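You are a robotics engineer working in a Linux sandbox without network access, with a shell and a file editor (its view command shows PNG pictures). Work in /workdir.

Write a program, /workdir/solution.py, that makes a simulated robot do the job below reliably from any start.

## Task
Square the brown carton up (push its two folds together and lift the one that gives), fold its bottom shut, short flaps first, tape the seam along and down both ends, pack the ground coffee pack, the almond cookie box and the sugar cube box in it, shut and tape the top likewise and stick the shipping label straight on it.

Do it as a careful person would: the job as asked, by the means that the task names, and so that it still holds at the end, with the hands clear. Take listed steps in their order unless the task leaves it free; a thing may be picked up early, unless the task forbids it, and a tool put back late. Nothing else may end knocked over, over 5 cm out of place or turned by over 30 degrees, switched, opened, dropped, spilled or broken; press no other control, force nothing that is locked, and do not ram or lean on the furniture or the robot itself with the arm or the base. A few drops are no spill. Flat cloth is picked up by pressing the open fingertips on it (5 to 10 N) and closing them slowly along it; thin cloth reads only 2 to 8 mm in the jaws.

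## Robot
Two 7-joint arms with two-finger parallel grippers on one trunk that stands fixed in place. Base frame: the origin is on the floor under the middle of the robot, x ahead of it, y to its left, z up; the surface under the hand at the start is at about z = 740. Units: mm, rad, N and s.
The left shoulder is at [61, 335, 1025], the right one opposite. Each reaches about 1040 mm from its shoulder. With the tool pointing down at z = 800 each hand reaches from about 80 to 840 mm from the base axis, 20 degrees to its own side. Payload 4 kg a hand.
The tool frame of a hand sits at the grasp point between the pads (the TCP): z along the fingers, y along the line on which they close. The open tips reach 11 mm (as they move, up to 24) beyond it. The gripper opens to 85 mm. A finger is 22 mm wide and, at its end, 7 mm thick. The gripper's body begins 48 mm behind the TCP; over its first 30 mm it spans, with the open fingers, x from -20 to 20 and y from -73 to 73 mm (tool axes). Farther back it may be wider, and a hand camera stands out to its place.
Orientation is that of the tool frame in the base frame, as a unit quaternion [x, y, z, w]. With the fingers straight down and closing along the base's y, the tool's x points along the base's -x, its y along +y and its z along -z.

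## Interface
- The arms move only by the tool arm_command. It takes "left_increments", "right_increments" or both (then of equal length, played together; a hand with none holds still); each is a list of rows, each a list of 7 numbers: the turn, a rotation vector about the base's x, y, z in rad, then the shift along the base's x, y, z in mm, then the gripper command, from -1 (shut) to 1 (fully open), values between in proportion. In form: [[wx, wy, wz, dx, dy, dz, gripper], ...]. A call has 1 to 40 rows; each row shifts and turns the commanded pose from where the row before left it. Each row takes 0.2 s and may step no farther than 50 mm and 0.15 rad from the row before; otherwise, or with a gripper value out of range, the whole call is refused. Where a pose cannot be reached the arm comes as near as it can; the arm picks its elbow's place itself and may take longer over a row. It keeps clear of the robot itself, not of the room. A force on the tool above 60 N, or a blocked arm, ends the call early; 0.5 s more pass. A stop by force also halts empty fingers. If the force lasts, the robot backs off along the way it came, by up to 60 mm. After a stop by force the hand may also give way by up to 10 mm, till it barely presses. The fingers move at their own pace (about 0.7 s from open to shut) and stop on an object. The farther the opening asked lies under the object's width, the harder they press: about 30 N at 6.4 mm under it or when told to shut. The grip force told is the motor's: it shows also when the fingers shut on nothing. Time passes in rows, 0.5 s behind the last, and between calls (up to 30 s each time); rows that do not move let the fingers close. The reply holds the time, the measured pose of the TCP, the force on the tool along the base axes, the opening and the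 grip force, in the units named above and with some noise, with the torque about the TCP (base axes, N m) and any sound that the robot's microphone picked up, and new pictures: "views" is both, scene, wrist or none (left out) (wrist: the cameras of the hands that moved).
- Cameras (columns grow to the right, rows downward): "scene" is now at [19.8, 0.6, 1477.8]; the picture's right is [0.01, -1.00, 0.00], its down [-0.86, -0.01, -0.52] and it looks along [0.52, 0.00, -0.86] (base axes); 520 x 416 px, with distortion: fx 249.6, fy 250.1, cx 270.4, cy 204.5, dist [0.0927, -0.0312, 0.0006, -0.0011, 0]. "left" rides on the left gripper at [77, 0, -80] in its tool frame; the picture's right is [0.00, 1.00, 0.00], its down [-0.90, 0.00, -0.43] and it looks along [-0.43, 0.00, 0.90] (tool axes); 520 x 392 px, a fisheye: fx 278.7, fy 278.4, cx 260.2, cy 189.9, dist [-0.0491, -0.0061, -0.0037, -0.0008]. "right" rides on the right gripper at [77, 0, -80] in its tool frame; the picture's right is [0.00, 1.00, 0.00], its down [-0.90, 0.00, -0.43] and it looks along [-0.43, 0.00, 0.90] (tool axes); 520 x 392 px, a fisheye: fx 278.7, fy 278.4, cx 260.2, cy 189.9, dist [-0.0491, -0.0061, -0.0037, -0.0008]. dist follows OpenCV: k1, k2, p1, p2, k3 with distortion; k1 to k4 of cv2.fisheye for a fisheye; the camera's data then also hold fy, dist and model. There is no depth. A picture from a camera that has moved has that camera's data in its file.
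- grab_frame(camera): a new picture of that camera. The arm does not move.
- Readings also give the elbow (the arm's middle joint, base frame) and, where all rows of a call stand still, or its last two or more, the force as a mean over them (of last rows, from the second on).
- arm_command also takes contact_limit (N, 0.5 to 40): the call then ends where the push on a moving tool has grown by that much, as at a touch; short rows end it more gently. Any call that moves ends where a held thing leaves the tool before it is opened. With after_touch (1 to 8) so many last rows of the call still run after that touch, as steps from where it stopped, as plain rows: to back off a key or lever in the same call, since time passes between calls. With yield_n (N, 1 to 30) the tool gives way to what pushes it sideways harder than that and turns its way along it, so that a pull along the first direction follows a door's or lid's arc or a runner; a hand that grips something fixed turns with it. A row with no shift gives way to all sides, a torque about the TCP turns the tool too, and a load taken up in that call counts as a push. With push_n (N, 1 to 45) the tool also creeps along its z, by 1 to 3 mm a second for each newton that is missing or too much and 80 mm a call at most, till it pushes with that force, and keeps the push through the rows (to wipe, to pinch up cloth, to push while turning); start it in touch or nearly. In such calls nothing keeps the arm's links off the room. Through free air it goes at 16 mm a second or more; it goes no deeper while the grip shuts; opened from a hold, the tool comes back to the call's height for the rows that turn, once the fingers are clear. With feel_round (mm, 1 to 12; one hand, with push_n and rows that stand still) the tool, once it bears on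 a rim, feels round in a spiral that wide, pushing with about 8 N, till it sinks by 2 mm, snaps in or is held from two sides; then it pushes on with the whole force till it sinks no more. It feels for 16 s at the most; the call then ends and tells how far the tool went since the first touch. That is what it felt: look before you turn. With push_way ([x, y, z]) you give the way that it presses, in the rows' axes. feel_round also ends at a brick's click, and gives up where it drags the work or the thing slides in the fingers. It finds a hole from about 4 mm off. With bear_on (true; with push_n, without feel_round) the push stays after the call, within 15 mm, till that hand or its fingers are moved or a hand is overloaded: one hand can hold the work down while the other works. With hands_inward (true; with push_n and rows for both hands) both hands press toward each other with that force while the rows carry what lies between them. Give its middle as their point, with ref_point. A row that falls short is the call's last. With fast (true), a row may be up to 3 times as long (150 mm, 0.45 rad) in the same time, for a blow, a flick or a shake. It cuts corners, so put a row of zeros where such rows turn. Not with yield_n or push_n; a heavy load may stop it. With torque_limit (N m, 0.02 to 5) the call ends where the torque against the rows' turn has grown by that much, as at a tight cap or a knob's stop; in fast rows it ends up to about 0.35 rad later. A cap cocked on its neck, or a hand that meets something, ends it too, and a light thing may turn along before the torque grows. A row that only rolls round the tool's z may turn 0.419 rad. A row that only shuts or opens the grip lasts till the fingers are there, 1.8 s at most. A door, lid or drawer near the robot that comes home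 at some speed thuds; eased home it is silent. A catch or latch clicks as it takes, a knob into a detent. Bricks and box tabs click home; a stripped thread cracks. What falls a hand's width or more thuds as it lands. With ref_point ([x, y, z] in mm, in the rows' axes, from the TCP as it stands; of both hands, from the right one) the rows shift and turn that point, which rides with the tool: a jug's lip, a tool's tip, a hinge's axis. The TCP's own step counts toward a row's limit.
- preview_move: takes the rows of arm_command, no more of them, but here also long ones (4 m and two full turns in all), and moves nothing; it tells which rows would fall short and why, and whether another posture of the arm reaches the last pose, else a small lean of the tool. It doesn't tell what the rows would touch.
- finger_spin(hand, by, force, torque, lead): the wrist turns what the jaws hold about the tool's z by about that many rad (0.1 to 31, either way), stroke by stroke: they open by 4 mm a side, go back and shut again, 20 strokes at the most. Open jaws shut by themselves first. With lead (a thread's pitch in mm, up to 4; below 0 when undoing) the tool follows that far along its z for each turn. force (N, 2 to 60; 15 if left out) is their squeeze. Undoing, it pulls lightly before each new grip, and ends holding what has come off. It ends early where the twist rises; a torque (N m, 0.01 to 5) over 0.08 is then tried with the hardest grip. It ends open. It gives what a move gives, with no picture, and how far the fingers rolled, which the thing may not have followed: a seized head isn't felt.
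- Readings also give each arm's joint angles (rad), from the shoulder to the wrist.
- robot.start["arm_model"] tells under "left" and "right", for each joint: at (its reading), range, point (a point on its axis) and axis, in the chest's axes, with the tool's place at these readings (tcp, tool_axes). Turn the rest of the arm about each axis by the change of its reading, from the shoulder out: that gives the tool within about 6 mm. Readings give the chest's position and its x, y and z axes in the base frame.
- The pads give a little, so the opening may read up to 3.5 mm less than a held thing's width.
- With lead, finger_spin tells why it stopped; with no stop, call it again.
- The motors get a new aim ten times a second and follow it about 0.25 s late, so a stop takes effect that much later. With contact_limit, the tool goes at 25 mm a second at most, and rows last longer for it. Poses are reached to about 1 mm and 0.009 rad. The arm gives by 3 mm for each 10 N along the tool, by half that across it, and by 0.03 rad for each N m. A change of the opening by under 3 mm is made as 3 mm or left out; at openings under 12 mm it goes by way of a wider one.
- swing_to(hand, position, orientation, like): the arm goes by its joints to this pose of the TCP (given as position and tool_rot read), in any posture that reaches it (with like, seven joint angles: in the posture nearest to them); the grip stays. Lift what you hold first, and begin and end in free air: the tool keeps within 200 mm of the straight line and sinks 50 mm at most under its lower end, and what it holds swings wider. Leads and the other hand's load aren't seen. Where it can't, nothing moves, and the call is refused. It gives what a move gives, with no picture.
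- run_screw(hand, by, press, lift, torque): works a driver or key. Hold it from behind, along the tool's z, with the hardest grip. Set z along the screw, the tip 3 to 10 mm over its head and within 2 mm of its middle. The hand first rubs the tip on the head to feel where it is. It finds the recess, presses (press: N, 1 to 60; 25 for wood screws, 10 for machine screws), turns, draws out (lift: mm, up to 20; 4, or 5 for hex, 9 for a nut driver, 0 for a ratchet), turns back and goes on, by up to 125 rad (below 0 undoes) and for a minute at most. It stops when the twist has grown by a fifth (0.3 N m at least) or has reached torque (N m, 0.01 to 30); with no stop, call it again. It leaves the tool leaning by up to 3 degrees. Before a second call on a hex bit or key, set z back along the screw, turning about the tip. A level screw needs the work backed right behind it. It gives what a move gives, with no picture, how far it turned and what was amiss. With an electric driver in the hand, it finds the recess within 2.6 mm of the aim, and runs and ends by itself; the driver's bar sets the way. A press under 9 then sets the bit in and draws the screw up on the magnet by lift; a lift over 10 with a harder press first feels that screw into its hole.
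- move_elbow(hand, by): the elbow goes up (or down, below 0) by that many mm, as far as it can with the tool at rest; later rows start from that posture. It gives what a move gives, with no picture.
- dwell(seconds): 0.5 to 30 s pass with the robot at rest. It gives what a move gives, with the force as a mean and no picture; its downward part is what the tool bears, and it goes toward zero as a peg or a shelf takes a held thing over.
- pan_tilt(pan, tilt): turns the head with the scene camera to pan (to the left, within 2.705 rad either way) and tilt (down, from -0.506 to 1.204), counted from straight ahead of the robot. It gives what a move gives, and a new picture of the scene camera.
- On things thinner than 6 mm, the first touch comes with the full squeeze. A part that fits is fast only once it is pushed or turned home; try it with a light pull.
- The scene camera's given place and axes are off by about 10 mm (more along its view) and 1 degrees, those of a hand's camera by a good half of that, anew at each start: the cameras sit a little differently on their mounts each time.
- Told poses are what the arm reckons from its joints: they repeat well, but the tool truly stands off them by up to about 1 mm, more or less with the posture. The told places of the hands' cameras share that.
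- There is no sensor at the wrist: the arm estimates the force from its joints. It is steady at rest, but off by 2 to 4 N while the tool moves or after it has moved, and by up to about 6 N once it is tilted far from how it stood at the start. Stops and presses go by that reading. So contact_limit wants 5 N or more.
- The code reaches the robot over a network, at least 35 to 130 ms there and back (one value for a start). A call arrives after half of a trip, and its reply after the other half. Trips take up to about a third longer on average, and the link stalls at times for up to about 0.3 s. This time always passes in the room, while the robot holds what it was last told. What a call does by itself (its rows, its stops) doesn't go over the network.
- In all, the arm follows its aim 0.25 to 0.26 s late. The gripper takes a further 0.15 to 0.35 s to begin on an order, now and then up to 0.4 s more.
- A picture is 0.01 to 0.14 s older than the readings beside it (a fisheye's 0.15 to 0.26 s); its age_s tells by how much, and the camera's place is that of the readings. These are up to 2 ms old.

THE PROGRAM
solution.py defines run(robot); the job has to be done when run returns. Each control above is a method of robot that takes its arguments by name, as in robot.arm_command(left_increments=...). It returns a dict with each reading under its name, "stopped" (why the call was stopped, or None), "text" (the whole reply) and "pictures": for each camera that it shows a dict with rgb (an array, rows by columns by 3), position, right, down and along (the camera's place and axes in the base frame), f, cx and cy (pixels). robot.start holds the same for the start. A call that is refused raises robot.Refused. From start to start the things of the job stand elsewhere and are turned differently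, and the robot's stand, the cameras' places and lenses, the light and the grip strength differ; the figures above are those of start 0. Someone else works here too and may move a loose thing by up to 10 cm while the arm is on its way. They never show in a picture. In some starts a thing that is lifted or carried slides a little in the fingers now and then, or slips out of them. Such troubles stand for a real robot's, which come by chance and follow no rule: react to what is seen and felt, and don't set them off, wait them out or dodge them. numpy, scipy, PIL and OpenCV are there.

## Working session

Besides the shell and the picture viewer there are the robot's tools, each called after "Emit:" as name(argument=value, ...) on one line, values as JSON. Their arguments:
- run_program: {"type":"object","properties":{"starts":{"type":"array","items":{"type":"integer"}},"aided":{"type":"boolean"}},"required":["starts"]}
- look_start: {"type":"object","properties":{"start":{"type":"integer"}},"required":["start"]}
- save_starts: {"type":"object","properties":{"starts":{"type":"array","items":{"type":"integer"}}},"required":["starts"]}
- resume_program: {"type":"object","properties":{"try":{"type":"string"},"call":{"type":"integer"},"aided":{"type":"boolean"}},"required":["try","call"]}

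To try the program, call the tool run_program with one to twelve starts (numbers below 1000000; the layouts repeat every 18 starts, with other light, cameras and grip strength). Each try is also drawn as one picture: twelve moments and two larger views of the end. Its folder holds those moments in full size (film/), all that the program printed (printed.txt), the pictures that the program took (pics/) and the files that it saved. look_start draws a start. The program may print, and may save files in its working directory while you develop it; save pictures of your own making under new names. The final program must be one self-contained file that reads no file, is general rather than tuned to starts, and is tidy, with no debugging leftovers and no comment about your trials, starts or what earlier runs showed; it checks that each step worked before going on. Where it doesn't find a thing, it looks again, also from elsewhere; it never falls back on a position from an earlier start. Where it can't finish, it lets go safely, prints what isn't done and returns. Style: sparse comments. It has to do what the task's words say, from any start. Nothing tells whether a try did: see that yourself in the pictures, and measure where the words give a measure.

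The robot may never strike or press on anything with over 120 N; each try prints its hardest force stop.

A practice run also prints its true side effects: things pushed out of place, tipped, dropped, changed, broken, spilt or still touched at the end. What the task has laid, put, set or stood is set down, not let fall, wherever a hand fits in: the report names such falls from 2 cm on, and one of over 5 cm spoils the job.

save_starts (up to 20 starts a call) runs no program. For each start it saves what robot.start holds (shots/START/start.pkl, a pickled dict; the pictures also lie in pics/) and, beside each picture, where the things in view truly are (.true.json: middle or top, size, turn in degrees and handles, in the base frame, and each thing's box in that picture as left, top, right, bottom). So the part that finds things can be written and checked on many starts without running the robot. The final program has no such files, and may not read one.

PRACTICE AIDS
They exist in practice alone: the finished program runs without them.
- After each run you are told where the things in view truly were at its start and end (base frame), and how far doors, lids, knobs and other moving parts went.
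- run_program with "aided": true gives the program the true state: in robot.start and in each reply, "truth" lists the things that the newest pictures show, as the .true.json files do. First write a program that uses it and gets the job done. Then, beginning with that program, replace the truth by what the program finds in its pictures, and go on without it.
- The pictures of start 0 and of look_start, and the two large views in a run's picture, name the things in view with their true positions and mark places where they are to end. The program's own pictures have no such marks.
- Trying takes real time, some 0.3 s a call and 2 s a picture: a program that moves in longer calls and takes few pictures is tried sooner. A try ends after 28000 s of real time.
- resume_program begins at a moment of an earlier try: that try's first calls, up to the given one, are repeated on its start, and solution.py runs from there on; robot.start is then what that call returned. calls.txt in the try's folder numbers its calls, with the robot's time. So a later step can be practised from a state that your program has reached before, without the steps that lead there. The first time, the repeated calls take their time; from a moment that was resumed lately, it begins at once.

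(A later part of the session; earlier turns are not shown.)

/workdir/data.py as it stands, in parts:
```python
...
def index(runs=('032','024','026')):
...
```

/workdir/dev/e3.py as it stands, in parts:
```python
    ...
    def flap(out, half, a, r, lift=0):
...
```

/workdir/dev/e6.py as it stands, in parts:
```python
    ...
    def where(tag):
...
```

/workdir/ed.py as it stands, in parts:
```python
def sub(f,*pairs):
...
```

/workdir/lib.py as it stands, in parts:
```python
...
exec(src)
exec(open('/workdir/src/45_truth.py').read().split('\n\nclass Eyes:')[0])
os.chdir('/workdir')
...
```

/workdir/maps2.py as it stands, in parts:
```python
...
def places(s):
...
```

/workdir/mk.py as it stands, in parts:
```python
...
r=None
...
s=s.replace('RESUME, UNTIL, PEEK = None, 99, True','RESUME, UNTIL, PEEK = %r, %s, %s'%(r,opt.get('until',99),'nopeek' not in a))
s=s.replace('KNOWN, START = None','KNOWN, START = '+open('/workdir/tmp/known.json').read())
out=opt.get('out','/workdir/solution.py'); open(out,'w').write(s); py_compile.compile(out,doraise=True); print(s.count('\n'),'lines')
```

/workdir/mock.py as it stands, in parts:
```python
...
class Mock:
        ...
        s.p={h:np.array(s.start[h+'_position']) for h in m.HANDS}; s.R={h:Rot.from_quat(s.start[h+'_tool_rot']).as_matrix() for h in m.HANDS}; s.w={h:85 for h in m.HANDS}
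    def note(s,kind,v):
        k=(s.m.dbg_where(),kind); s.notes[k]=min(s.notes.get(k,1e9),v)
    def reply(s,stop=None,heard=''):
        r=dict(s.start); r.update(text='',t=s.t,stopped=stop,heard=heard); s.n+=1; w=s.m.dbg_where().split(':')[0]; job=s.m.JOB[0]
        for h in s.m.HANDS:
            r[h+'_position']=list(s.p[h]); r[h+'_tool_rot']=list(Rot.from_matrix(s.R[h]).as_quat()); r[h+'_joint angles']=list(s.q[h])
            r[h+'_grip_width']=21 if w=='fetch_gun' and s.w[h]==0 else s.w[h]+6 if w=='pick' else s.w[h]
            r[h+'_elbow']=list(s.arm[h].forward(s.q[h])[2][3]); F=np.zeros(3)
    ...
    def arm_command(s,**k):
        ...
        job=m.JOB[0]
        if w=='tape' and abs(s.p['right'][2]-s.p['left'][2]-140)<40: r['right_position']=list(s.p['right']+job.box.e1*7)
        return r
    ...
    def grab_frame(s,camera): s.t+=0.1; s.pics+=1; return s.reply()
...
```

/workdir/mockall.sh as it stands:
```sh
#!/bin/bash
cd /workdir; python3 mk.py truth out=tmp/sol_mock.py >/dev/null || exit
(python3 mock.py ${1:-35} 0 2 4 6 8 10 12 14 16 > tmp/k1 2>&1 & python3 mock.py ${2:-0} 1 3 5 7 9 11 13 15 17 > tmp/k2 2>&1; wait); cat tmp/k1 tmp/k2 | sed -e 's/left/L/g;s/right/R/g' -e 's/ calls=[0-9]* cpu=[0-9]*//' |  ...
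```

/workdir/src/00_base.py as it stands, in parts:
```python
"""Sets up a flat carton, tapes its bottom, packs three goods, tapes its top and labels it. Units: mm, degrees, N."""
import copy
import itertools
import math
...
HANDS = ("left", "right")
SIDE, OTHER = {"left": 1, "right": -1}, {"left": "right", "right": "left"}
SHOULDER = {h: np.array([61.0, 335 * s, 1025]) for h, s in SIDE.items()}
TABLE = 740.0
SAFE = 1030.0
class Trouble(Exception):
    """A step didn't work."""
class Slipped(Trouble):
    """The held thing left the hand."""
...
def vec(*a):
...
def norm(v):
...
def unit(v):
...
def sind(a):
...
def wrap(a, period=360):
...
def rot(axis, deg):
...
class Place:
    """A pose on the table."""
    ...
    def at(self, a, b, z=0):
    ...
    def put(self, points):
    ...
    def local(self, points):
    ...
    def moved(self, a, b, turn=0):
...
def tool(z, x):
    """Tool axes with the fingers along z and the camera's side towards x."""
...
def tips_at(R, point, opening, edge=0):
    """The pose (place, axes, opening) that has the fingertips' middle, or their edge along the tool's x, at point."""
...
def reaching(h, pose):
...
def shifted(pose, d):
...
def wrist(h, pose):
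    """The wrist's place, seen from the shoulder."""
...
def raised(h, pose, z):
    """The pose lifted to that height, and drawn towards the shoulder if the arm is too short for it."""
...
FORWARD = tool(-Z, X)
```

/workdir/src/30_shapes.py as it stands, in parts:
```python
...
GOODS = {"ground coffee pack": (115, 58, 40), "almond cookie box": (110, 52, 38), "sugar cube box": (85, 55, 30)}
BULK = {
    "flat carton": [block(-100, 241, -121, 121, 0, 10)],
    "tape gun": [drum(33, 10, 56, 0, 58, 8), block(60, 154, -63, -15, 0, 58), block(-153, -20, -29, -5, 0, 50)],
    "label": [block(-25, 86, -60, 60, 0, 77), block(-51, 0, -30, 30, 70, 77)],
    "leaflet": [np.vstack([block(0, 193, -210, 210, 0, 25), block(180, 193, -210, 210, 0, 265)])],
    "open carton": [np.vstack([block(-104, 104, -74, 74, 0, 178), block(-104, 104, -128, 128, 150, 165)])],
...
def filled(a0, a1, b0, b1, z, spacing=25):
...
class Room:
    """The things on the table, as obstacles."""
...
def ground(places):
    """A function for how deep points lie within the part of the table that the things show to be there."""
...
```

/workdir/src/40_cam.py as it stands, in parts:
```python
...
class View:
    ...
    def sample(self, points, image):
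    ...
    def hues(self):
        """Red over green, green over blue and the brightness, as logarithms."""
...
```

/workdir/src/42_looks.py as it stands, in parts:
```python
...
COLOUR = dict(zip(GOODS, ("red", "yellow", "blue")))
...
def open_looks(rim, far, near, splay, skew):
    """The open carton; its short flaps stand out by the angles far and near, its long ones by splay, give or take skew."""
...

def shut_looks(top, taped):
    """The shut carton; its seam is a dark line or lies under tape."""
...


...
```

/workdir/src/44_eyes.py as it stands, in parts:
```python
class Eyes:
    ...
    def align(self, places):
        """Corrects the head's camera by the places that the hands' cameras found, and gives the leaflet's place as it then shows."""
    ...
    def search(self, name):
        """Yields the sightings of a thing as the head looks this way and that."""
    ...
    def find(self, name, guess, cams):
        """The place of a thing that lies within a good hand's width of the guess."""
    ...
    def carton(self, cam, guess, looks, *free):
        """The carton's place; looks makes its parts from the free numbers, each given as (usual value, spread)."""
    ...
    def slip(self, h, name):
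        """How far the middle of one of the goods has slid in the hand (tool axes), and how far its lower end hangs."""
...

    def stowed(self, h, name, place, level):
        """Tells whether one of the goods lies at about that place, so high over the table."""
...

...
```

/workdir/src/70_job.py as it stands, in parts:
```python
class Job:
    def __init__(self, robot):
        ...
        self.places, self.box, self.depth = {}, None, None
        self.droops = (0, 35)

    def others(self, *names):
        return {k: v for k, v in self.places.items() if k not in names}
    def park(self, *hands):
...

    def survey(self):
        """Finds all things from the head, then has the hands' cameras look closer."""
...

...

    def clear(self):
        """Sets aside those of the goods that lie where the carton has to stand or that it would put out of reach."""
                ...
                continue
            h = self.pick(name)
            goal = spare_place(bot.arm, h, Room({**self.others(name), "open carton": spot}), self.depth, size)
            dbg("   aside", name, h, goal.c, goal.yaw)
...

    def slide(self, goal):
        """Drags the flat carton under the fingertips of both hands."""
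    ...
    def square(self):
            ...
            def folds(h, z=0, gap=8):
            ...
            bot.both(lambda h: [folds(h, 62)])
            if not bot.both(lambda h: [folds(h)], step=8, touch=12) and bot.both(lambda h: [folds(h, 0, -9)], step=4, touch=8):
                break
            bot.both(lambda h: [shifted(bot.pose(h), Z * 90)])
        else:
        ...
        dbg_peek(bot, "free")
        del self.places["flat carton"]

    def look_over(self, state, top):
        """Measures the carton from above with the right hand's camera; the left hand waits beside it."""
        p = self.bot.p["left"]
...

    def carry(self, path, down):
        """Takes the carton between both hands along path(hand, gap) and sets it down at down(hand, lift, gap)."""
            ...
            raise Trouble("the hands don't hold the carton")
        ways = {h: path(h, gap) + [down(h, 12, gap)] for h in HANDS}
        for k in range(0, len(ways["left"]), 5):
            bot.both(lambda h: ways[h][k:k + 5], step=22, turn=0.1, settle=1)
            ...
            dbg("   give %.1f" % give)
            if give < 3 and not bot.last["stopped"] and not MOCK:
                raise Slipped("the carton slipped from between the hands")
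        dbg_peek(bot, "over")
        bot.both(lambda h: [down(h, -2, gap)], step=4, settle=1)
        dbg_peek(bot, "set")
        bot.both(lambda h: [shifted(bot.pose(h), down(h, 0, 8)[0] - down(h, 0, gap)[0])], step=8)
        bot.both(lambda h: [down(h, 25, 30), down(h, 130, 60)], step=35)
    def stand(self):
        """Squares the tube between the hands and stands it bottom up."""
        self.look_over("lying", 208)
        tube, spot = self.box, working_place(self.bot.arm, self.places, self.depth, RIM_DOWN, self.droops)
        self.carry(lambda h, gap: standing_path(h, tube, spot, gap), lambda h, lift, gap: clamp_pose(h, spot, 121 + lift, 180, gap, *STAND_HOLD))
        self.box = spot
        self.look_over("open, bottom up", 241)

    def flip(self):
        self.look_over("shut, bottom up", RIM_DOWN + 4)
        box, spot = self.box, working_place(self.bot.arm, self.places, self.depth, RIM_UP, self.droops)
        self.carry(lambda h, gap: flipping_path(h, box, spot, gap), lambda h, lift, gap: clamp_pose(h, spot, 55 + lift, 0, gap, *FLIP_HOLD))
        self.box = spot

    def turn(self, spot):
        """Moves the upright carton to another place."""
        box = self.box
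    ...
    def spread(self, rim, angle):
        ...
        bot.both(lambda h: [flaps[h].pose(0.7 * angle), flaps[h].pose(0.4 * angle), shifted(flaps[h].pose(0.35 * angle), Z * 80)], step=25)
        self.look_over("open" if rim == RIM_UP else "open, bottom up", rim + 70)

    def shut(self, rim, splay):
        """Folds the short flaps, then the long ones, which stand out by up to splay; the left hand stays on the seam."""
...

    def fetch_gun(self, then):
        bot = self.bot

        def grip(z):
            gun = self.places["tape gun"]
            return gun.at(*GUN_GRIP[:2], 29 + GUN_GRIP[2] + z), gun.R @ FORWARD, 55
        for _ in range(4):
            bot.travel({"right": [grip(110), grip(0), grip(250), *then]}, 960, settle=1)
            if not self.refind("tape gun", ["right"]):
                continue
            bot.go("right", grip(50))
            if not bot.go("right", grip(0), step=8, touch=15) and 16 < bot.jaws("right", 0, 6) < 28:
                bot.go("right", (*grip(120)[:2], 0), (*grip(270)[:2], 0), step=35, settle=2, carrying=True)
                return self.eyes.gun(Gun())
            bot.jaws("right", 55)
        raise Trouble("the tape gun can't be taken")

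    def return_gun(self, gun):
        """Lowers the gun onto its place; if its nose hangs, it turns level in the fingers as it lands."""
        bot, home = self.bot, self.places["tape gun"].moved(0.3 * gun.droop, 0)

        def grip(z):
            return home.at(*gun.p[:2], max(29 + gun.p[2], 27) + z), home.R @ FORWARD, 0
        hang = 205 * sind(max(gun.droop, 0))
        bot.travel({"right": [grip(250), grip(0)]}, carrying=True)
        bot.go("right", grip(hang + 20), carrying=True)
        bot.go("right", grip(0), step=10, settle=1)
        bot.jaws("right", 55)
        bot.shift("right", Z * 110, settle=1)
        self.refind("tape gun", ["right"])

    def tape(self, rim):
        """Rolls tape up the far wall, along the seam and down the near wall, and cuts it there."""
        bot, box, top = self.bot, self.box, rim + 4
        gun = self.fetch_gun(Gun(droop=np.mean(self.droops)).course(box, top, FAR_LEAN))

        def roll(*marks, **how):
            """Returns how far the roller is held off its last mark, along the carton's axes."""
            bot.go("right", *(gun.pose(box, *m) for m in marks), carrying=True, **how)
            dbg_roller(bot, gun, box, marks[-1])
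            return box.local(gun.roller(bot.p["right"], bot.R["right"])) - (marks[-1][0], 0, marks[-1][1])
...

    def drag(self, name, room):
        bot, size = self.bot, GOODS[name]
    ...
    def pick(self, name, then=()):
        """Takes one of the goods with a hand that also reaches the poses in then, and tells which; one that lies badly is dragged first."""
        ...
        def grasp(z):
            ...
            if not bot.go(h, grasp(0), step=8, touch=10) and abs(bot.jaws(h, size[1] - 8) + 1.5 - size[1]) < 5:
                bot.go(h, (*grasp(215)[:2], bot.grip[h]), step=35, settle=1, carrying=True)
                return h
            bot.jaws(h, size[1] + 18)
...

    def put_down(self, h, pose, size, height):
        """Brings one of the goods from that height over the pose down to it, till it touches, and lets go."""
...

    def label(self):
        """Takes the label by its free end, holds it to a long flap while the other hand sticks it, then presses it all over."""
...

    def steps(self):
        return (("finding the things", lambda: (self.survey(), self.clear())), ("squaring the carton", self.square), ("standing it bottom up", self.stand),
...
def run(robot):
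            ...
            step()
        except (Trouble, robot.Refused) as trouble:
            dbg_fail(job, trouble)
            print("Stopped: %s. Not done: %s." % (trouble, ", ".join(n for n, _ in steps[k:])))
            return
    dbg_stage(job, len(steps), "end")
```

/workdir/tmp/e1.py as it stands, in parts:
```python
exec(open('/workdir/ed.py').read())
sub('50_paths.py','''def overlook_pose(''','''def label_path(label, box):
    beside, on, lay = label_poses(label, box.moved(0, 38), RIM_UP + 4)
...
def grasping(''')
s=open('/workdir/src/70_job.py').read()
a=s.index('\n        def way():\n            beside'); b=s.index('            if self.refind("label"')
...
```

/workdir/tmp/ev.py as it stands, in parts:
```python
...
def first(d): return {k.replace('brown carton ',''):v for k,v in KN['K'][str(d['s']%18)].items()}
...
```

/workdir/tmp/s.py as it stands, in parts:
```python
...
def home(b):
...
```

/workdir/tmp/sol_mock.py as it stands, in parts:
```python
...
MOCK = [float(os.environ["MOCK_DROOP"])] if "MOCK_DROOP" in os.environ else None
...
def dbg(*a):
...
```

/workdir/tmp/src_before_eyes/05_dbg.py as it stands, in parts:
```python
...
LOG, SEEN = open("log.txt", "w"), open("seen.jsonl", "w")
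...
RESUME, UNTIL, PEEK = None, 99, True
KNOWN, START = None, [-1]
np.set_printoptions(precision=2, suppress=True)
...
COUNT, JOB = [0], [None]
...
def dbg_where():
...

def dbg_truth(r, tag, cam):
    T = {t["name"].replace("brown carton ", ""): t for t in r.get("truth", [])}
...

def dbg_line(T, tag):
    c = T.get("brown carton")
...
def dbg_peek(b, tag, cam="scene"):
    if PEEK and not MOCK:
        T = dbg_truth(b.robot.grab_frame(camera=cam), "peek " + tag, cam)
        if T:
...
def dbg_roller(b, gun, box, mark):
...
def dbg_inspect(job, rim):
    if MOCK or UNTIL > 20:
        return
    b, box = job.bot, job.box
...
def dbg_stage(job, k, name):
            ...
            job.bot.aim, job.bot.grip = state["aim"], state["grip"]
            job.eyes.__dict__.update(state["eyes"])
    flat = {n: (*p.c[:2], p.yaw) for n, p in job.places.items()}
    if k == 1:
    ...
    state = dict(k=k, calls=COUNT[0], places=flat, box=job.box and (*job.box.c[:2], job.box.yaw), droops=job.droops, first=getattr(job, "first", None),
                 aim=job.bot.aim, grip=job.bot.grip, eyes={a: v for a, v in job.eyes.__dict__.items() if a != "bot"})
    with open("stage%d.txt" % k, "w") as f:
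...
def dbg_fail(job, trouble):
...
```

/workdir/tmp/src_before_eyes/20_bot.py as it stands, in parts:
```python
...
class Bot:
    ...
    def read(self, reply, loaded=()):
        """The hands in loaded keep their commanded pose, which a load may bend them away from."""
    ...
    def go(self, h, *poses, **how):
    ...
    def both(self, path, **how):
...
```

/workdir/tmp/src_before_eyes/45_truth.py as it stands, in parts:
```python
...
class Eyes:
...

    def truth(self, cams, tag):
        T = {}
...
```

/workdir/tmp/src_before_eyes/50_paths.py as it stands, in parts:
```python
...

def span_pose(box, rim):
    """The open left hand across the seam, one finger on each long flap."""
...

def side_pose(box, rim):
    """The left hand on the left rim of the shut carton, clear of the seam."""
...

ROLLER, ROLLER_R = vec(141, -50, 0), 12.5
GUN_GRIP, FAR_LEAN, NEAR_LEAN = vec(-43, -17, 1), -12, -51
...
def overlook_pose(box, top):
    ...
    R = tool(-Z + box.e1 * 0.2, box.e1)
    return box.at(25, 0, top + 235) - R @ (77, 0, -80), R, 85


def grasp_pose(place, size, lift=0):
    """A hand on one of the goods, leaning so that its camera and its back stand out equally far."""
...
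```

```bash
cd /workdir; python3 - <<'E'
exec(open('/workdir/ed.py').read())
s=open('src/44_eyes.py').read()
i=s.index('    def stowed'); j=s.index('    def label')
s=s[:i]+'''    def packed(self, h, name, box):
        """Tells whether the colour of one of the goods shows inside the carton."""
        view = self.view(h)
        area = (view.sample(box.put(filled(-95, 95, -65, 65, 55, 4)), view.maps[COLOUR[name]]) > 0).mean() * 190 * 130
        dbg("   packed %s %.0f" % (name, area))
        return area > 1200

    def taped(self, box, top):
        """Tells whether tape, which has more colour than the card, lies all along the seam under the right hand's camera."""
        view = self.view("right")
        u, w, _ = view.hues()
        on, *beside = (view.sample(box.put(np.linspace((-90, b, top), (90, b, top), 19)), u + w) for b in (0, -45, 45))
        dbg("   taped", np.percentile(on - np.mean(beside, 0), (0, 20, 50)))
        return np.percentile(on - np.mean(beside, 0), 20) > 0.04

'''+s[j:]
open('src/44_eyes.py','w').write(s)

sub('50_paths.py','''def grasp_pose(''','''def peering_pose(h, point, height):
    """A hand at that height that points at a thing, leaning away from its shoulder as far as it must."""
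    way = unit((point - SHOULDER[h]) * (1, 1, 0))
    poses = [(point + (Z - way * slope) * (height - point[2]), tool(way * slope - Z, X), 85) for slope in np.linspace(0, 1.2, 13)]
    return next((pose for pose in poses if norm(wrist(h, pose)) < 690), poses[-1])


def grasp_pose(''','box.at(25, 0, top + 235) - R @ (77, 0, -80), R, 85','box.at(25, 0, top + 235) - R @ LENS, R, 85')

s=open('src/70_job.py').read()
def between(a,b,new):
    global s
    i=s.index(a); j=s.index(b,i); s=s[:i]+new+s[j:]
def rep(a,b):
    global s
    assert a in s,a; s=s.replace(a,b)
rep('''        self.droops = (0, 35)
''','''        self.droops = (0, 35)
        self.gun, self.loaded = None, ()
''')
between('    def survey(self)','    def clear(self)','''    def guesses(self, name):
        """Yields where to look for a thing: where it was, where the head sees it, then all over the table."""
        if name in self.places:
            yield self.places.pop(name)
        self.park(*HANDS)
        for place in self.eyes.search(name):
            yield place
            self.park(*HANDS)
        yield from (Place(x, y, 0) for y in (150, -50, -250, -450) for x in (440, 620, 800))

    def peer(self, name):
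        """Measures a thing with a hand's camera from close by, and searches for it if need be."""
        height = 965 if name in (*GOODS, "label") else SAFE + 20
        for guess in self.guesses(name):
            for _ in range(2):
                point = middle(name, guess) + Z * 40
                h = "left" if point[1] > -170 else "right"
                self.park(OTHER[h])
                self.bot.travel({h: [peering_pose(h, point, height)]}, settle=1, strict=False)
                place = self.eyes.find(name, guess, [h])
                if not place:
                    break
                if norm(place.c - guess.c) < 65:
                    self.places[name] = place
                    return
                guess = place
        raise Trouble("the %s isn't to be found" % name)

    def refind(self, name, cams):
        """Looks at a thing once more; tells whether it still lies where it did."""
        before, now = self.places[name], self.eyes.find(name, self.places[name], cams)
        if not now:
            self.peer(name)
            return False
        self.places[name] = now
        return norm(now.c - before.c) < 14 and abs(wrap(now.yaw - before.yaw)) < 6

    def survey(self):
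        """Finds all things from the head, then has the hands' cameras look closer."""
        self.park(*HANDS)
        self.places = self.eyes.survey()
        for name in (*GOODS, "label", "tape gun", "flat carton"):
            self.peer(name)
        leaflet = self.eyes.align(self.places) or next(self.eyes.search("leaflet"), None)
        if leaflet:
            self.places["leaflet"] = leaflet
        dbg_found(self.bot, "leaflet", leaflet, 0)
        self.depth = ground(self.places)

''')
between('            h = self.pick(name)\n','    def slide','''            for _ in range(3):
                try:
                    h = self.pick(name)
                    goal = spare_place(bot.arm, h, Room({**self.others(name), "open carton": spot}), self.depth, size)
                    dbg("   aside", name, h, goal.c, goal.yaw)
                    self.put_down(h, name, grasp_pose(goal, size), 130)
                    self.places[name] = goal
                    self.refind(name, [h])
                    break
                except Slipped:
                    self.withdraw()
                    self.peer(name)

''')
rep('''            if not bot.both(lambda h: [folds(h)], step=8, touch=12) and bot.both(lambda h: [folds(h, 0, -9)], step=4, touch=8):
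                break
''','''            down = not bot.both(lambda h: [folds(h)], step=8, touch=12) and all(bot.p[h][2] < folds(h)[0][2] + 3 for h in HANDS)
            if down and bot.both(lambda h: [folds(h, 0, -9)], step=4, touch=8):
                break
''')
between('    def look_over','    def carry','''    def overlook(self, top):
        """Brings the right hand's camera over the carton; the left hand waits beside it."""
        p = self.bot.p["left"]
        aside = vec(430, max(p[1], self.box.c[1] + 270), max(p[2], 1000))
        self.bot.travel({"right": [overlook_pose(self.box, top)], "left": [(aside, FORWARD, 85)]}, 1000, settle=1)

    def see(self, cam, state, looks, *free):
        box = self.eyes.carton(cam, self.box, looks, *free)
        if not box:
            raise Trouble("the carton isn't " + state)
        self.box = box

    def see_open(self, rim, splay):
        self.overlook(rim + 70)
        self.see("right", "standing open", *open_shape(rim, 0, splay))

    def see_taped(self, top):
        self.overlook(top)
        self.see("right", "standing shut", lambda: shut_looks(top, True))
        if not self.eyes.taped(self.box, top):
            raise Trouble("the seam isn't taped")

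''')
rep('''        ways = {h: path(h, gap) + [down(h, 12, gap)] for h in HANDS}
''','''        ways, self.loaded = {h: path(h, gap) + [down(h, 12, gap)] for h in HANDS}, HANDS
''')
rep('''            if give < 3 and not bot.last["stopped"] and not MOCK:
''','''            if MOCK: continue; dbg()
            if give < 3 and not bot.last["stopped"]:
''')
rep('''        dbg_peek(bot, "set")
''','''        self.loaded = ()
        dbg_peek(bot, "set")
''')
rep('''        self.look_over("lying", 208)
        tube, spot''','''        tube, spot''')
rep('''        del self.places["flat carton"]
''','''        del self.places["flat carton"]
        self.overlook(208)
        self.see("right", "squared up", tube_looks)
''')
rep('''        self.look_over("open, bottom up", 241)
''','''        self.see_open(RIM_DOWN, 0)
''')
rep('''        self.look_over("shut, bottom up", RIM_DOWN + 4)
''','')
rep('''55 + lift, 0, gap, *FLIP_HOLD))
        self.box = spot

    def turn''','''55 + lift, 0, gap, *FLIP_HOLD))
        self.box = spot
        self.see_open(RIM_UP, 0)

    def turn''')
rep('''55 + lift, 0, gap, *FLIP_HOLD))
        self.box = spot

    def spread''','''55 + lift, 0, gap, *FLIP_HOLD))
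        self.box = spot
        self.see_taped(RIM_UP + 4)

    def spread''')
rep('''        self.look_over("open" if rim == RIM_UP else "open, bottom up", rim + 70)
''','''        self.see_open(rim, 0.45 * angle)
''')
between('    def shut(self','    def fetch_gun','''    def fold_short(self, rim, splay):
        """Folds both short flaps at once, then holds them down with the open right hand."""
        bot, box = self.bot, self.box
        short, long = short_flaps(box, rim), long_flaps(box, rim)
        ways = {h: [shifted(f.pose(0, 22), Z * 50), f.pose(0, 22), f.pose(120), *long[h].approach(splay), long[h].pose(90)] for h, f in short.items()}
        ways["left"] += [*span_approach(box, rim), span_pose(box, rim), side_pose(box, rim)]
        bot.travel(ways, TABLE + rim + 120)
        bot.both(lambda h: [short[h].pose(0, 22)], step=25)
        bot.both(lambda h: [short[h].pose(a) for a in range(0, 121, 15)], step=14, settle=12)
        dbg_peek(bot, "short")
        off = {h: [f.pose(70), shifted(f.pose(60), Z * 75)] for h, f in short.items()}
        bot.play({"left": off["left"] + long["left"].approach(splay)[:1], "right": off["right"] + [holding_pose(box, rim, 135)]}, step=40, settle=1)
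        self.see("right", "standing with its short flaps folded", *open_shape(rim, -60, splay * 2 / 3))
        bot.play({"left": long_flaps(self.box, rim)["left"].approach(splay), "right": [holding_pose(self.box, rim, 70)]}, step=40)
        bot.go("right", holding_pose(self.box, rim, 0), step=14, settle=1)
        dbg_peek(bot, "pressed")

    def shut(self, rim, splay):
        """Folds the short flaps, then the long ones, which stand out by up to splay; the left hand stays on the seam."""
        self.fold_short(rim, splay)
        bot, box = self.bot, self.box
        long, onto, span = long_flaps(box, rim), span_approach(box, rim), span_pose(box, rim)

        def fold(h):
            return [long[h].pose(a) for a in range(-splay, 91, 15)] + [long[h].pose(90, -3 - 5 * (h == "left"))]
        bot.go("left", *fold("left"), step=16, settle=1)
        dbg_peek(bot, "long 1")
        bot.go("right", holding_pose(box, rim, 115), *long["right"].approach(splay))
        bot.go("right", *fold("right"), step=16, settle=6)
        dbg_peek(bot, "long 2")
        off = {h: [f.pose(60), shifted(f.pose(45), Z * 40)] for h, f in long.items()}
        bot.play({"left": off["left"] + onto[:1], "right": off["right"] + [(box.at(0, -210, rim + 130), FORWARD, 60)]})
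        bot.go("left", onto[1], settle=2)
        free = bot.force["left"][2]
        bot.go("left", shifted(span, Z * 20), shifted(span, -Z * 15), step=12, settle=3)
        bot.shift("left", Z * np.clip((bot.force["left"][2] - free - 24) / 2, -8, 5), settle=3)
        dbg_peek(bot, "span %.1f" % (bot.force["left"][2] - free))
        if not 10 < bot.force["left"][2] - free < 40:
            raise Trouble("the flaps don't shut")
        self.see("left", "shut", lambda: shut_looks(rim + 4, False))

''')
between('    def fetch_gun','    def drag','''    def fetch_gun(self, then):
        bot = self.bot

        def grip(z):
            gun = self.places["tape gun"]
            return gun.at(*GUN_GRIP[:2], 29 + GUN_GRIP[2] + z), gun.R @ FORWARD, 55
        for _ in range(5):
            bot.travel({"right": [grip(110), grip(0), grip(250), *then]}, 960, settle=1)
            if not self.refind("tape gun", ["right"]):
                continue
            bot.go("right", grip(50))
            if not bot.go("right", grip(0), step=8, touch=15) and 16 < bot.jaws("right", 0, 6) < 28:
                bot.go("right", (*grip(120)[:2], 0), (*grip(270)[:2], 0), step=35, settle=2)
                self.gun = self.eyes.gun()
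                if self.gun:
                    return
                if bot.width["right"] > 10:
                    bot.go("right", (*grip(120)[:2], 0))
                    bot.go("right", (*grip(0)[:2], 0), step=10, settle=1)
            bot.jaws("right", 55)
        raise Trouble("the tape gun can't be taken")

    def return_gun(self):
        """Lowers the gun onto its place; if its nose hangs, it turns level in the fingers as it lands."""
        bot, gun = self.bot, self.gun
        home, self.gun = self.places["tape gun"].moved(0.3 * gun.droop, 0), None

        def grip(z):
            return home.at(*gun.p[:2], max(29 + gun.p[2], 27) + z), home.R @ FORWARD, 0
        hang = 205 * sind(max(gun.droop, 0))
        bot.travel({"right": [grip(250), grip(0)]}, carrying=True)
        bot.go("right", grip(hang + 20), carrying=True)
        bot.go("right", grip(0), step=10, settle=1)
        bot.jaws("right", 55)
        bot.shift("right", Z * 110, settle=1)
        self.refind("tape gun", ["right"])

    def roll(self, *marks, **how):
        """Moves the gun's roller through marks (along, height, lean); gives how far it is held off the last, along the carton's axes."""
        self.bot.go("right", *(self.gun.pose(self.box, *m) for m in marks), carrying=True, **how)
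        dbg_roller(self.bot, self.gun, self.box, marks[-1])
        return self.box.local(self.gun.roller(self.bot.p["right"], self.bot.R["right"])) - (marks[-1][0], 0, marks[-1][1])

    def lay(self, *marks, step):
        """Rolls through the marks; tells whether tape was heard to come off the roll."""
        self.bot.heard = ""
        self.roll(*marks, step=step, settle=2)
        return "rip" in self.bot.heard

    def bear(self, along, z, lean, free=0):
        """Moves the roller against the end wall till it bears on it firmly; gives its mark and where it touches."""
        out = math.copysign(1, along)
        for _ in range(5):
            give = self.roll((along, z, lean), step=4, settle=2)[0]
            if out * (give - free) > 6:
                return along, along + give
            along -= out * min(8 - out * (give - free), 7)
        raise Trouble("the tape gun doesn't meet the carton")

    def tape_far_end(self, top):
        """Sticks the tape to the far wall and rolls it up onto the top; gives the roller's height there."""
        self.bot.travel({"right": self.gun.course(self.box, top, FAR_LEAN)}, carrying=True)
        self.roll((142, top + 20, FAR_LEAN), (132, top - 50, FAR_LEAN), step=30, settle=2)
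        self.gun = self.eyes.gun() or self.gun
        far, touch = self.bear(110, top - 50, FAR_LEAN)
        self.box, far = self.box.moved(touch - ROLLER_END, 0), far - touch + ROLLER_END
        over = top + (6 if top > RIM_DOWN else 3)
        heard = self.lay((far, top - 3, FAR_LEAN), step=6)
        heard |= self.lay((far, top, FAR_LEAN), (far - 2, over - 2, FAR_LEAN), (far - 6, over, FAR_LEAN), (80, over, FAR_LEAN), step=4)
        if not heard:
            dbg("   NO RIP far")
        return over + np.clip(self.roll((78, over, FAR_LEAN), settle=1)[2] - 4.5, -4, 4)

    def tape_near_end(self, top, over):
        """Rolls the tape round the edge and down the near wall, and tilts the gun till its blade cuts."""
        free = self.roll((-105, over, NEAR_LEAN), (-113, over - 1, NEAR_LEAN), (-117, top - 2, NEAR_LEAN), (-117, top - 6, NEAR_LEAN), step=3, settle=2)[0]
        near = -108
        for _ in range(3):
            heard = False
            for start, end in ((6, 34), (34, 62)):
                near, _ = self.bear(near, top - start, NEAR_LEAN, min(free, 0))
                heard |= self.lay((near, top - end, NEAR_LEAN), step=5)
            if heard:
                break
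            dbg("   NO RIP near")
            self.roll((-119, top - 62, NEAR_LEAN), (-119, top - 6, NEAR_LEAN), step=8)
            near += 2
        else:
            raise Trouble("the tape doesn't stick to the near end")
        dbg_peek(self.bot, "down")
        for push, depth, lean in ((0, 61, -46), (0, 56, -42), (0, 52, -38), (2, 49, -35), (4, 46, -32)):
            self.roll((near + push, top - depth, lean), step=6, settle=2)
            if "snap" in self.bot.heard:
                return
        raise Trouble("the tape isn't cut")

    def tape(self, rim):
        """Tapes the seam from the far wall to the near one, while the left hand holds the carton."""
        bot, top = self.bot, rim + 4
        self.fetch_gun(Gun(droop=np.mean(self.droops)).course(self.box, top, FAR_LEAN))
        over = self.tape_far_end(top)
        self.roll((76, over, FAR_LEAN))
        box, side = self.box, side_pose(self.box, rim)
        around = (side[0] + box.e2 * 40 - box.e1 * 60 + Z * 60, tool(-Z - box.e2 * 0.5, -box.e1 - box.e2), 85)
        bot.play({"left": [shifted(bot.pose("left"), Z * 27), around, shifted(side, Z * 15)], "right": [bot.pose("right")]}, carrying="right")
        bot.go("left", shifted(side, -Z * 19), step=10, settle=2)
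        dbg_peek(bot, "side", "left")
        self.gun = self.eyes.gun() or self.gun
        if not self.lay((0, over, FAR_LEAN), (-96, over, NEAR_LEAN), step=8):
            raise Trouble("no tape comes off the roll")
        self.tape_near_end(top, over)
        self.roll((-135, top - 55, -38), step=8, strict=False)
        dbg_peek(bot, "cut")
        self.roll((-135, top - 30, -30, -120), (-80, top + 20, -25, -170), step=30, strict=False)
        self.droops = (self.gun.droop,)
        bot.go("left", shifted(side, Z * 30 + box.e2 * 30), shifted(side, Z * 100 + box.e2 * 80))
        self.return_gun()
        dbg_inspect(self, rim)
        self.see_taped(top)

''')
rep('''                bot.go(h, (*grasp(215)[:2], bot.grip[h]), step=35, settle=1, carrying=True)
''','''                self.loaded = (h,)
                bot.go(h, (*grasp(215)[:2], bot.grip[h]), step=35, settle=1, carrying=True)
''')
between('    def put_down','    def steps','''    def put_down(self, h, name, pose, height):
        """Brings one of the goods from that height over the pose down to it, till it touches, and lets go."""
        bot, down = self.bot, (*pose[:2], self.bot.grip[h])
        bot.travel({h: [shifted(down, Z * height), down]}, 965, settle=1, carrying=True)
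        if bot.width[h] < GOODS[name][1] - 6:
            raise Slipped("the %s slipped out" % name)
        slid, hang = self.eyes.slip(h, name) or (0 * Z, 15)
        down = shifted(down, -down[1] @ slid)
        bot.go(h, shifted(down, Z * height), shifted(down, Z * (20 + hang)), step=20, carrying=True)
        bot.go(h, shifted(down, -Z * 5), step=4, touch=6)
        dbg_peek(bot, "stowed", h)
        bot.jaws(h, GOODS[name][1] + 12)
        self.loaded = ()
        bot.shift(h, Z * height, step=30, settle=1)

    def stow(self, name, along, level):
        for _ in range(3):
            try:
                pose = stow_pose(self.box, GOODS[name], along, level)
                h = self.pick(name, [shifted(pose, Z * (200 - level))])
                self.put_down(h, name, pose, 200 - level)
            except Slipped:
                self.withdraw()
                self.overlook(RIM_UP + 70)
                h = "right"
            self.box = self.eyes.carton(h, self.box, *open_shape(RIM_UP, 0, SPLAY * 2 / 3)) or self.box
            if self.eyes.packed(h, name, self.box):
                del self.places[name]
                return
            self.peer(name)
        raise Trouble("the %s doesn't get into the carton" % name)

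    def pack(self):
        coffee, cookies, sugar = GOODS
        self.stow(coffee, 36, FLOOR)
        self.stow(cookies, -36, FLOOR)
        self.stow(sugar, 31, FLOOR + GOODS[coffee][2])
        self.see_open(RIM_UP, SPLAY * 2 / 3)

    def take_label(self, goal, top):
        """Takes the label by its free end and gives the left hand's pose that holds it straight, just over the goal."""
        bot = self.bot
        for _ in range(4):
            self.peer("label")
            self.park("right")
            label = self.places["label"]
            way = label_path(label, self.box)
            bot.travel({"left": way}, 960)
            bot.go("left", way[1], settle=1)
            if norm((self.eyes.find("label", label, ["left"]) or label).c - label.c) < 22:
                break
            bot.go("left", way[0])
        else:
            raise Trouble("the label can't be taken")
        beside, on, lay = label_poses(label, goal, top)
        bot.go("left", beside, step=25)
        bot.go("left", on, step=10, settle=1)
        bot.jaws("left", 0, 5)
        bot.shift("left", Z * 20, step=7)
        bot.go("left", (*shifted(dipped(on, 125, 27), -label.e1 * 20)[:2], 0), step=30, settle=1)
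        bot.travel({"left": [dipped(lay, 80, 20), shifted(lay, Z * 30), lay, shifted(lay, -goal.e1 * 40)]}, 930, step=35, carrying=True)
        bot.go("left", shifted(lay, Z * 30), step=25)
        bot.travel({"right": [overlook_pose(goal, top + 20)]}, 1000, settle=1)
        held = self.eyes.label(goal, top + 30)
        if not held:
            raise Trouble("the label isn't in the hand")
        turn = rot(Z, goal.yaw - held.yaw)
        return goal.c + turn @ (lay[0] - held.c), turn @ lay[1], 0

    def label(self):
        """Holds the label to a long flap while the other hand sticks it, then presses it all over."""
        bot, top = self.bot, RIM_UP + 4
        spot = labelling_place(bot.arm, self.places, self.box)
        if spot is not self.box:
            self.turn(spot)
        box, goal = self.box, self.box.moved(0, 38)
        lay = self.take_label(goal, top)
        finger = tips_at(tool(-Z + box.e2 * 0.6, -box.e2), goal.at(28, -5, top), 0, 11)
        bot.travel({"right": [shifted(finger, Z * 80 - box.e2 * 50), finger]}, 960)
        bot.go("left", shifted(lay, Z * 30), lay, step=8, settle=1)
        dbg_peek(bot, "label down", "right")
        bot.go("right", shifted(finger, Z * 25), step=25)
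        bot.go("right", shifted(finger, -Z * 10), step=4, touch=8)
        bot.go("left", (lay[0] + Z * 3, lay[1], 16), settle=3)
        bot.shift("left", -box.e1 * 40, step=6, strict=False)
        dbg_peek(bot, "label free", "right")
        bot.play({"left": [dipped(shifted(bot.pose("left"), box.e1 * 15), 60, 20)], "right": [shifted(finger, Z * 40)]}, strict=False)
        bot.go("left", tips_at(tool(-Z - box.e2 * 0.5, box.e1), box.at(20, 220, top + 110), 16), strict=False)
        for along in (36, 0, -36):
            dab = tips_at(tool(-Z, box.e1), goal.at(along, 0, top), 26)
            bot.go("right", shifted(dab, Z * 25), shifted(dab, Z * 8), step=25)
            bot.go("right", shifted(dab, -Z * 12), step=4, touch=8)
            bot.go("right", shifted(dab, Z * 25), step=15)
        bot.travel({"right": [overlook_pose(goal, top - 20)]}, 900, settle=1)
        stuck = self.eyes.label(goal, top)
        dbg_peek(bot, "label end")
        self.park(*HANDS)
        if not stuck or norm(stuck.c - goal.c) > 20 or abs(stuck.yaw - goal.yaw) > 8:
            raise Trouble("the label doesn't lie straight on the carton")

    def withdraw(self):
        """Opens the hands that held something and lifts them."""
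        hands, self.loaded = self.loaded, ()
        self.bot.play({h: [(*self.bot.aim[h], 85)] for h in hands}, settle=3)
        self.bot.play({h: [raised(h, shifted(self.bot.pose(h), Y * SIDE[h] * 40 * (len(hands) - 1)), SAFE)] for h in hands}, strict=False)

    def let_go(self):
        """Sets down what the hands hold and takes them out of the way."""
        bot = self.bot
        if self.loaded:
            bot.play({h: [shifted(bot.pose(h), Z * (TABLE + 25 - bot.p[h][2]))] for h in self.loaded}, step=8, touch=8, strict=False)
            self.withdraw()
        for h in HANDS:
            bot.go(h, raised(h, bot.pose(h), SAFE + 60), strict=False)
        if self.gun:
            self.return_gun()
        self.park(*HANDS)

''')
rep('''        except (Trouble, robot.Refused) as trouble:
            dbg_fail(job, trouble)
            print("Stopped: %s. Not done: %s." % (trouble, ", ".join(n for n, _ in steps[k:])))
''','''        except (Trouble, robot.Refused) as trouble:
            dbg_fail(job, trouble)
            print("Stopped: %s. Not done: %s." % (trouble, ", ".join(n for n, _ in steps[k:])))
            with contextlib.suppress(Trouble, robot.Refused):
                job.let_go()
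''')
open('src/70_job.py','w').write(s)
sub('00_base.py','import copy\n','import contextlib\nimport copy\n')
sub('42_looks.py','''def shut_looks(''','''def open_shape(rim, short, splay):
    """What a fit of the open carton needs if its flaps stand out by about those angles."""
    return lambda *angles: open_looks(rim, *angles), (short, 3 - short / 10), (short, 3 - short / 10), (splay, 3 + splay / 3), (0, 3)


def shut_looks(''')
sub('50_paths.py','''def side_pose(''','''def span_approach(box, rim):
    span = span_pose(box, rim)
    return [reaching("left", (span[0] + Z * 85 + box.e2 * 40, tool(-Z, -box.e1 - box.e2), 85)), reaching("left", shifted(span, Z * 55))]


def side_pose(''','''def span_pose(''','''def holding_pose(box, rim, lift):
    """The open right hand along the carton, one finger on each short flap."""
    return tips_at(tool(-Z, -box.e2), box.at(0, -38, rim - 24 + lift), 85)


def span_pose(''','ROLLER, ROLLER_R = vec(141, -50, 0), 12.5','ROLLER, ROLLER_END = vec(141, -50, 0), 113.5')
E
grep -n "ROLLER_R\|look_over" src/*.py
```

```text
src/05_dbg.py:37:    while f and not (isinstance(f.f_locals.get("self"), Job) and f.f_code.co_name not in ("<lambda>", "park", "look_over", "roll")):
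```

```bash
cd /workdir; python3 - <<'E'
exec(open('/workdir/ed.py').read())
s=open('src/05_dbg.py').read()
i=s.index('def dbg_truth'); j=s.index('def dbg_line')
s=s[:i]+'''TRUTH = {}


def dbg_tag():
    f, names = sys._getframe(1), []
    while f:
        if isinstance(f.f_locals.get("self"), (Job, Eyes)) and f.f_code.co_name not in ("grab", "view", "see", "<lambda>", "<listcomp>", "<genexpr>"):
            names.append(f.f_code.co_name + (" " + f.f_locals["name"] if not names and isinstance(f.f_locals.get("name"), str) else ""))
        f = f.f_back
    return "<".join(names[:3])


def dbg_truth(r, tag, cam, bot=None):
    T = {t["name"].replace("brown carton ", ""): t for t in r.get("truth", [])}
    TRUTH.update({n: (COUNT[0], t) for n, t in T.items()})
    if not MOCK:
        job = JOB[0]
        extra = {"opening": bot.width.get(cam), "box": job and job.box and [*job.box.c[:2], job.box.yaw]} if bot else {}
        print(json.dumps({"call": COUNT[0], "tag": tag, "cam": cam, "truth": T, **extra}), file=SEEN, flush=True)
    return T


def dbg_recent(bot, name):
    def recent():
        return {n: t for n, (c, t) in TRUTH.items() if c >= COUNT[0] - 2}
    if name not in recent() and TRUTH and PEEK:
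        dbg_truth(bot.robot.grab_frame(camera="scene"), "peek truth", "scene")
    return recent()


def dbg_found(bot, name, place, q, *more):
    T = true_place(name, {n: t for n, (c, t) in TRUTH.items() if c >= COUNT[0] - 2 or name in ("leaflet", "flat carton")})
    dbg("   found", name, place and "%.0f %.0f %.1f" % (*place.c[:2], place.yaw), "q %.2f" % q, *("%.1f" % m for m in more),
        T and place and "ERR %.1f %.1f %.1f" % (*T.local(place.c)[:2], wrap(place.yaw - T.yaw, 180)) or "")


def dbg_carton(bot, guess, x, q):
    T = dbg_recent(bot, "brown carton")
    box, p = true_box(T, len(x) == 4 and T.get("brown carton", {}).get("tilt", 0) > 45 and T["brown carton"]["tilt"] < 135), Place(*x[:3])
    dbg("   carton q %.2f moved %.1f %.1f %.1f" % (q, *guess.local(p.c)[:2], p.yaw - guess.yaw), np.round(x[3:]), box and "ERR %.1f %.1f %.1f" % (*box.local(p.c)[:2], wrap(p.yaw - box.yaw, 90)) or "")
    if T:
        dbg_line(T, "seen")


def dbg_held(bot, h, name, x, q):
    t = dbg_recent(bot, name).get(name)
    p, R, _ = grasp_pose(Place(0, 0, 0), GOODS[name])
    dbg("   held", name, "q %.2f" % q, np.round(x, 1), "TRUE %s tilt %s" % (np.round(R @ (bot.R[h].T @ (vec(*t["centre"]) - bot.p[h])) + p - Z * (TABLE + GOODS[name][2] / 2), 1), t["tilt"]) if t else "")


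def dbg_gun(bot, gun, q):
    t, s = dbg_recent(bot, "red tape gun").get("red tape gun"), ""
    if t:
        R, p = bot.R["right"], bot.p["right"]
        c, h = R.T @ (vec(*t["centre"]) - p), R.T @ (vec(*t["handles"][0]) - p)
        droop = math.degrees(math.atan2((c - h)[2], (c - h)[0]))
        s = "TRUE %.1f %s" % (droop, np.round(-Gun(droop=droop).R @ c, 1))
    dbg("   gun droop %.1f q %.2f" % (gun.droop, q), np.round(gun.p, 1), s)


'''+s[j:]
s=s.replace('"park", "look_over", "roll"','"park", "overlook", "roll", "lay"')
s=s.replace('''            job.eyes.__dict__.update(state["eyes"])''','''            job.eyes.__dict__.update(state["eyes"])
            job.eyes.samples = {h: [0] * 9 for h in HANDS}''').replace('''if a != "bot"})''','''if a in ("error", "cast")})''')
s=s.replace('''    if MOCK or UNTIL > 20:
        return''','''    if MOCK or not INSPECT:
        return''').replace('KNOWN, START = None','INSPECT = False\nKNOWN, START = None')
s=s.replace('''    if PEEK and not MOCK:
        T = dbg_truth''','''    if PEEK and not MOCK and (TRUTH or tag == "failed"):
        T = dbg_truth''')
open('src/05_dbg.py','w').write(s)
s=open('src/45_truth.py').read()
s=s[:s.index('    def truth(self')]+'''    def survey(self):
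        T = {**KNOWN["K"][str(START[0] % 18)], **{t["name"]: t for t in self.bot.robot.start["truth"]}}
        self.first = {n: true_place(n, T) for n in BULK if n != "open carton"}
        return dict(self.first)

    def align(self, places):
        return self.first["leaflet"]

    def find(self, name, guess, cams):
        return guess

    def carton(self, cam, guess, *a):
        return guess

    def slip(self, h, name):
        return 0 * Z, 0

    def packed(self, *a):
        return True

    taped = packed

    def label(self, guess, z):
        return guess

    def gun(self):
        return Gun(GUN_GRIP - X * 0.4 * MOCK[0], MOCK[0])
'''
open('src/45_truth.py','w').write(s)
s=open('mock.py').read()
s=s.replace("s.m.dbg_where().split(':')[0]","s.where()").replace("m.dbg_where().split(':')[0]","s.where()")
s=s.replace("    def note(","""    def where(s):
        w=s.m.dbg_where().split(':')[0]
        return {'fold_short':'shut','tape_far_end':'tape','tape_near_end':'tape','bear':'tape','take_label':'label'}.get(w,w)
    def note(""")
s=s.replace("s.w[h]+6 if w=='pick'","s.w[h]+6 if w in('pick','put_down')")
s=s.replace("""        if w=='tape' and abs(s.p['right'][2]-s.p['left'][2]-140)<40: r['right_position']=list(s.p['right']+job.box.e1*7)""","""        if m.dbg_where().startswith('bear'): a=job.box.local(job.gun.roller(s.p['right'],s.R['right']))[0]; r['right_position']=list(s.p['right']+job.box.e1*(np.sign(a)*113.5-a))""")
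open('mock.py','w').write(s)
sub('70_job.py','if MOCK: continue; dbg()','if MOCK and not dbg("   mock"): continue')
E
sed -i "s/s=s.replace('KNOWN, START = None'/s=s.replace('INSPECT = False','INSPECT = %s'%('inspect' in a)).replace('KNOWN, START = None'/" mk.py; time ./mockall.sh 2>&1 | head -60
```

```text
start 0 t=583 survL2 slidR1 carrR0 carrL!2 see_L!4 see_R0 see_L!2 takeL2 labeL!3 
Traceback (most recent call last):
  File "/workdir/mock.py", line 79, in <module>
    r=Mock(n,m); m.run(r); print('start %d t=%.0f calls=%d cpu=%.0f'%(n,r.t,r.n,time.time()-t),' '.join(r.swings),'\n    ','; '.join('%s %s %.0f'%(*k,v) for k,v in list(r.notes.items())[:5]),flush=Tru
                 ~~~~~^^^
  File "/workdir/tmp/sol_mock.py", line 1897, in run
    step()
    ~~~~^^
  File "/workdir/tmp/sol_mock.py", line 1884, in <lambda>
    return (("finding the things", lambda: (self.survey(), self.clear())), ("squaring the carton", self.square), ("standing it bottom up", self.stand),
                                            ~~~~~~~~~~~^^
  File "/workdir/tmp/sol_mock.py", line 1390, in survey
    self.peer(name)
    ~~~~~~~~~^^^^^^
  File "/workdir/tmp/sol_mock.py", line 1366, in peer
    self.bot.travel({h: [peering_pose(h, point, height)]}, settle=1, strict=False)
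    ~~~~~~~~~~~~~~~^^^^^^^^^^^^^^^^^^^^^^^^^^^^^^^^^^^^^^^^^^^^^^^^^^^^^^^^^^^^^^^
  File "/workdir/tmp/sol_mock.py", line 558, in travel
    self.play({h: routes[h][:1] for h in paths}, strict=False, **how)
    ~~~~~~~~~^^^^^^^^^^^^^^^^^^^^^^^^^^^^^^^^^^^^^^^^^^^^^^^^^^^^^^^^
TypeError: sol.Bot.play() got multiple values for keyword argument 'strict'
Traceback (most recent call last):
  File "/workdir/mock.py", line 79, in <module>
    r=Mock(n,m); m.run(r); print('start %d t=%.0f calls=%d cpu=%.0f'%(n,r.t,r.n,time.time()-t),' '.join(r.swings),'\n    ','; '.join('%s %s %.0f'%(*k,v) for k,v in list(r.notes.items())[:5]),flush=Tru
                 ~~~~~^^^
  File "/workdir/tmp/sol_mock.py", line 1897, in run
    step()
    ~~~~^^
  File "/workdir/tmp/sol_mock.py", line 1884, in <lambda>
    return (("finding the things", lambda: (self.survey(), self.clear())), ("squaring the carton", self.square), ("standing it bottom up", self.stand),
                                            ~~~~~~~~~~~^^
  File "/workdir/tmp/sol_mock.py", line 1390, in survey
    self.peer(name)
    ~~~~~~~~~^^^^^^
  File "/workdir/tmp/sol_mock.py", line 1366, in peer
    self.bot.travel({h: [peering_pose(h, point, height)]}, settle=1, strict=False)
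    ~~~~~~~~~~~~~~~^^^^^^^^^^^^^^^^^^^^^^^^^^^^^^^^^^^^^^^^^^^^^^^^^^^^^^^^^^^^^^^
  File "/workdir/tmp/sol_mock.py", line 558, in travel
    self.play({h: routes[h][:1] for h in paths}, strict=False, **how)
    ~~~~~~~~~^^^^^^^^^^^^^^^^^^^^^^^^^^^^^^^^^^^^^^^^^^^^^^^^^^^^^^^^
TypeError: sol.Bot.play() got multiple values for keyword argument 'strict'
real	0m8.338s
user	0m8.445s
sys	0m0.401s
```

```bash
cd /workdir; sed -i 's/for h in paths}, strict=False, \*\*how)/for h in paths}, **{**how, "strict": False})/' src/20_bot.py; time ./mockall.sh 2>&1 | head -60
```

```text
start 0 t=583 survL2 slidR1 carrR0 carrL!2 see_L!4 see_R0 see_L!2 takeL2 labeL!3 
start 2 t=659 survL3 peerR1 peerR0 carrR0 carrL1 see_L!3 see_R0 see_R1 see_L!2 pickL3 pickL1 foldL1 see_R0 see_L!3 takeL2 labeL!3 
     carry:1503 L UNR [4] -2
start 4 t=600 survR1 peerL1 squaR2 carrR1 carrL2 see_L!3 see_R0 see_L!2 takeL0 labeL2 
start 6 t=590 survL2 survR3 carrL2 carrL1 see_L!2 takeL1 labeL!3 
start 8 t=603 peerL1 carrL3 see_R0 see_L!2 takeL2 labeL!3 
start 10 t=599 peerL1 carrL2 see_R1 carrL0 see_L!2 see_L!2 takeL2 labeL!3 
start 12 t=623 survL2 survR3 carrL2 carrL0 see_L!2 takeL2 labeL!3 
     put_down:1774 L table -0
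start 14 t=579 peerL1 squaR2 carrR1 carrL!3 see_L!3 see_R0 see_L!2 takeL1 labeL!3 
start 16 t=609 survR3 peerL1 carrR1 carrL3 see_R0 carrL0 see_L!2 pickL0 see_L!2 takeL2 labeR1 labeL!3 
start 1 t=572 survR2 peerL1 carrL3 retuR1 carrL0 see_L!2 see_R0 takeL0 
     tape:1713 R limit [6] 0; return_gun:1630 R limit [6] 0
start 3 t=651 survL2 survR3 squaR1 squaR1 carrR0 carrL!3 see_L!3 see_R0 see_L!3 pickR!4 dragR!4 pickR1 takeL2 takeL!1 labeL2 
     drag:1731 R limit [6] 0
start 5 t=579 survL2 carrL2 tapeR1 carrR1 carrL1 see_L!3 takeL1 
start 7 t=577 survR3 peerL1 carrR0 carrL3 see_L!3 see_R0 see_L!2 peerR0 takeL1 labeL!3 
start 9 t=570 survR2 carrR1 tapeR1 carrR1 carrL1 see_L!3 takeL2 
start 11 t=576 see_L!3 see_R1 retuR1 carrR1 see_L!3 spreR1 tapeR2 takeL1 labeL!3 
start 13 t=559 peerL1 squaR1 carrR3 see_R0 retuR0 see_L!2 takeL1 labeL!3 
start 15 t=572 peerL1 carrR1 see_R0 see_L!2 takeL2 
     square:1454 R tape gun 4; square:1455 R tape gun 4; square:1462 R tape gun 4
start 17 t=618 survL2 survR3 squaR1 carrR0 carrL2 see_L!3 see_R0 tapeR2 retuR1 carrR1 see_L!3 spreR1 takeL2 takeL!1 labeL2 
real	1m17.710s
user	2m25.556s
sys	0m3.116s
```

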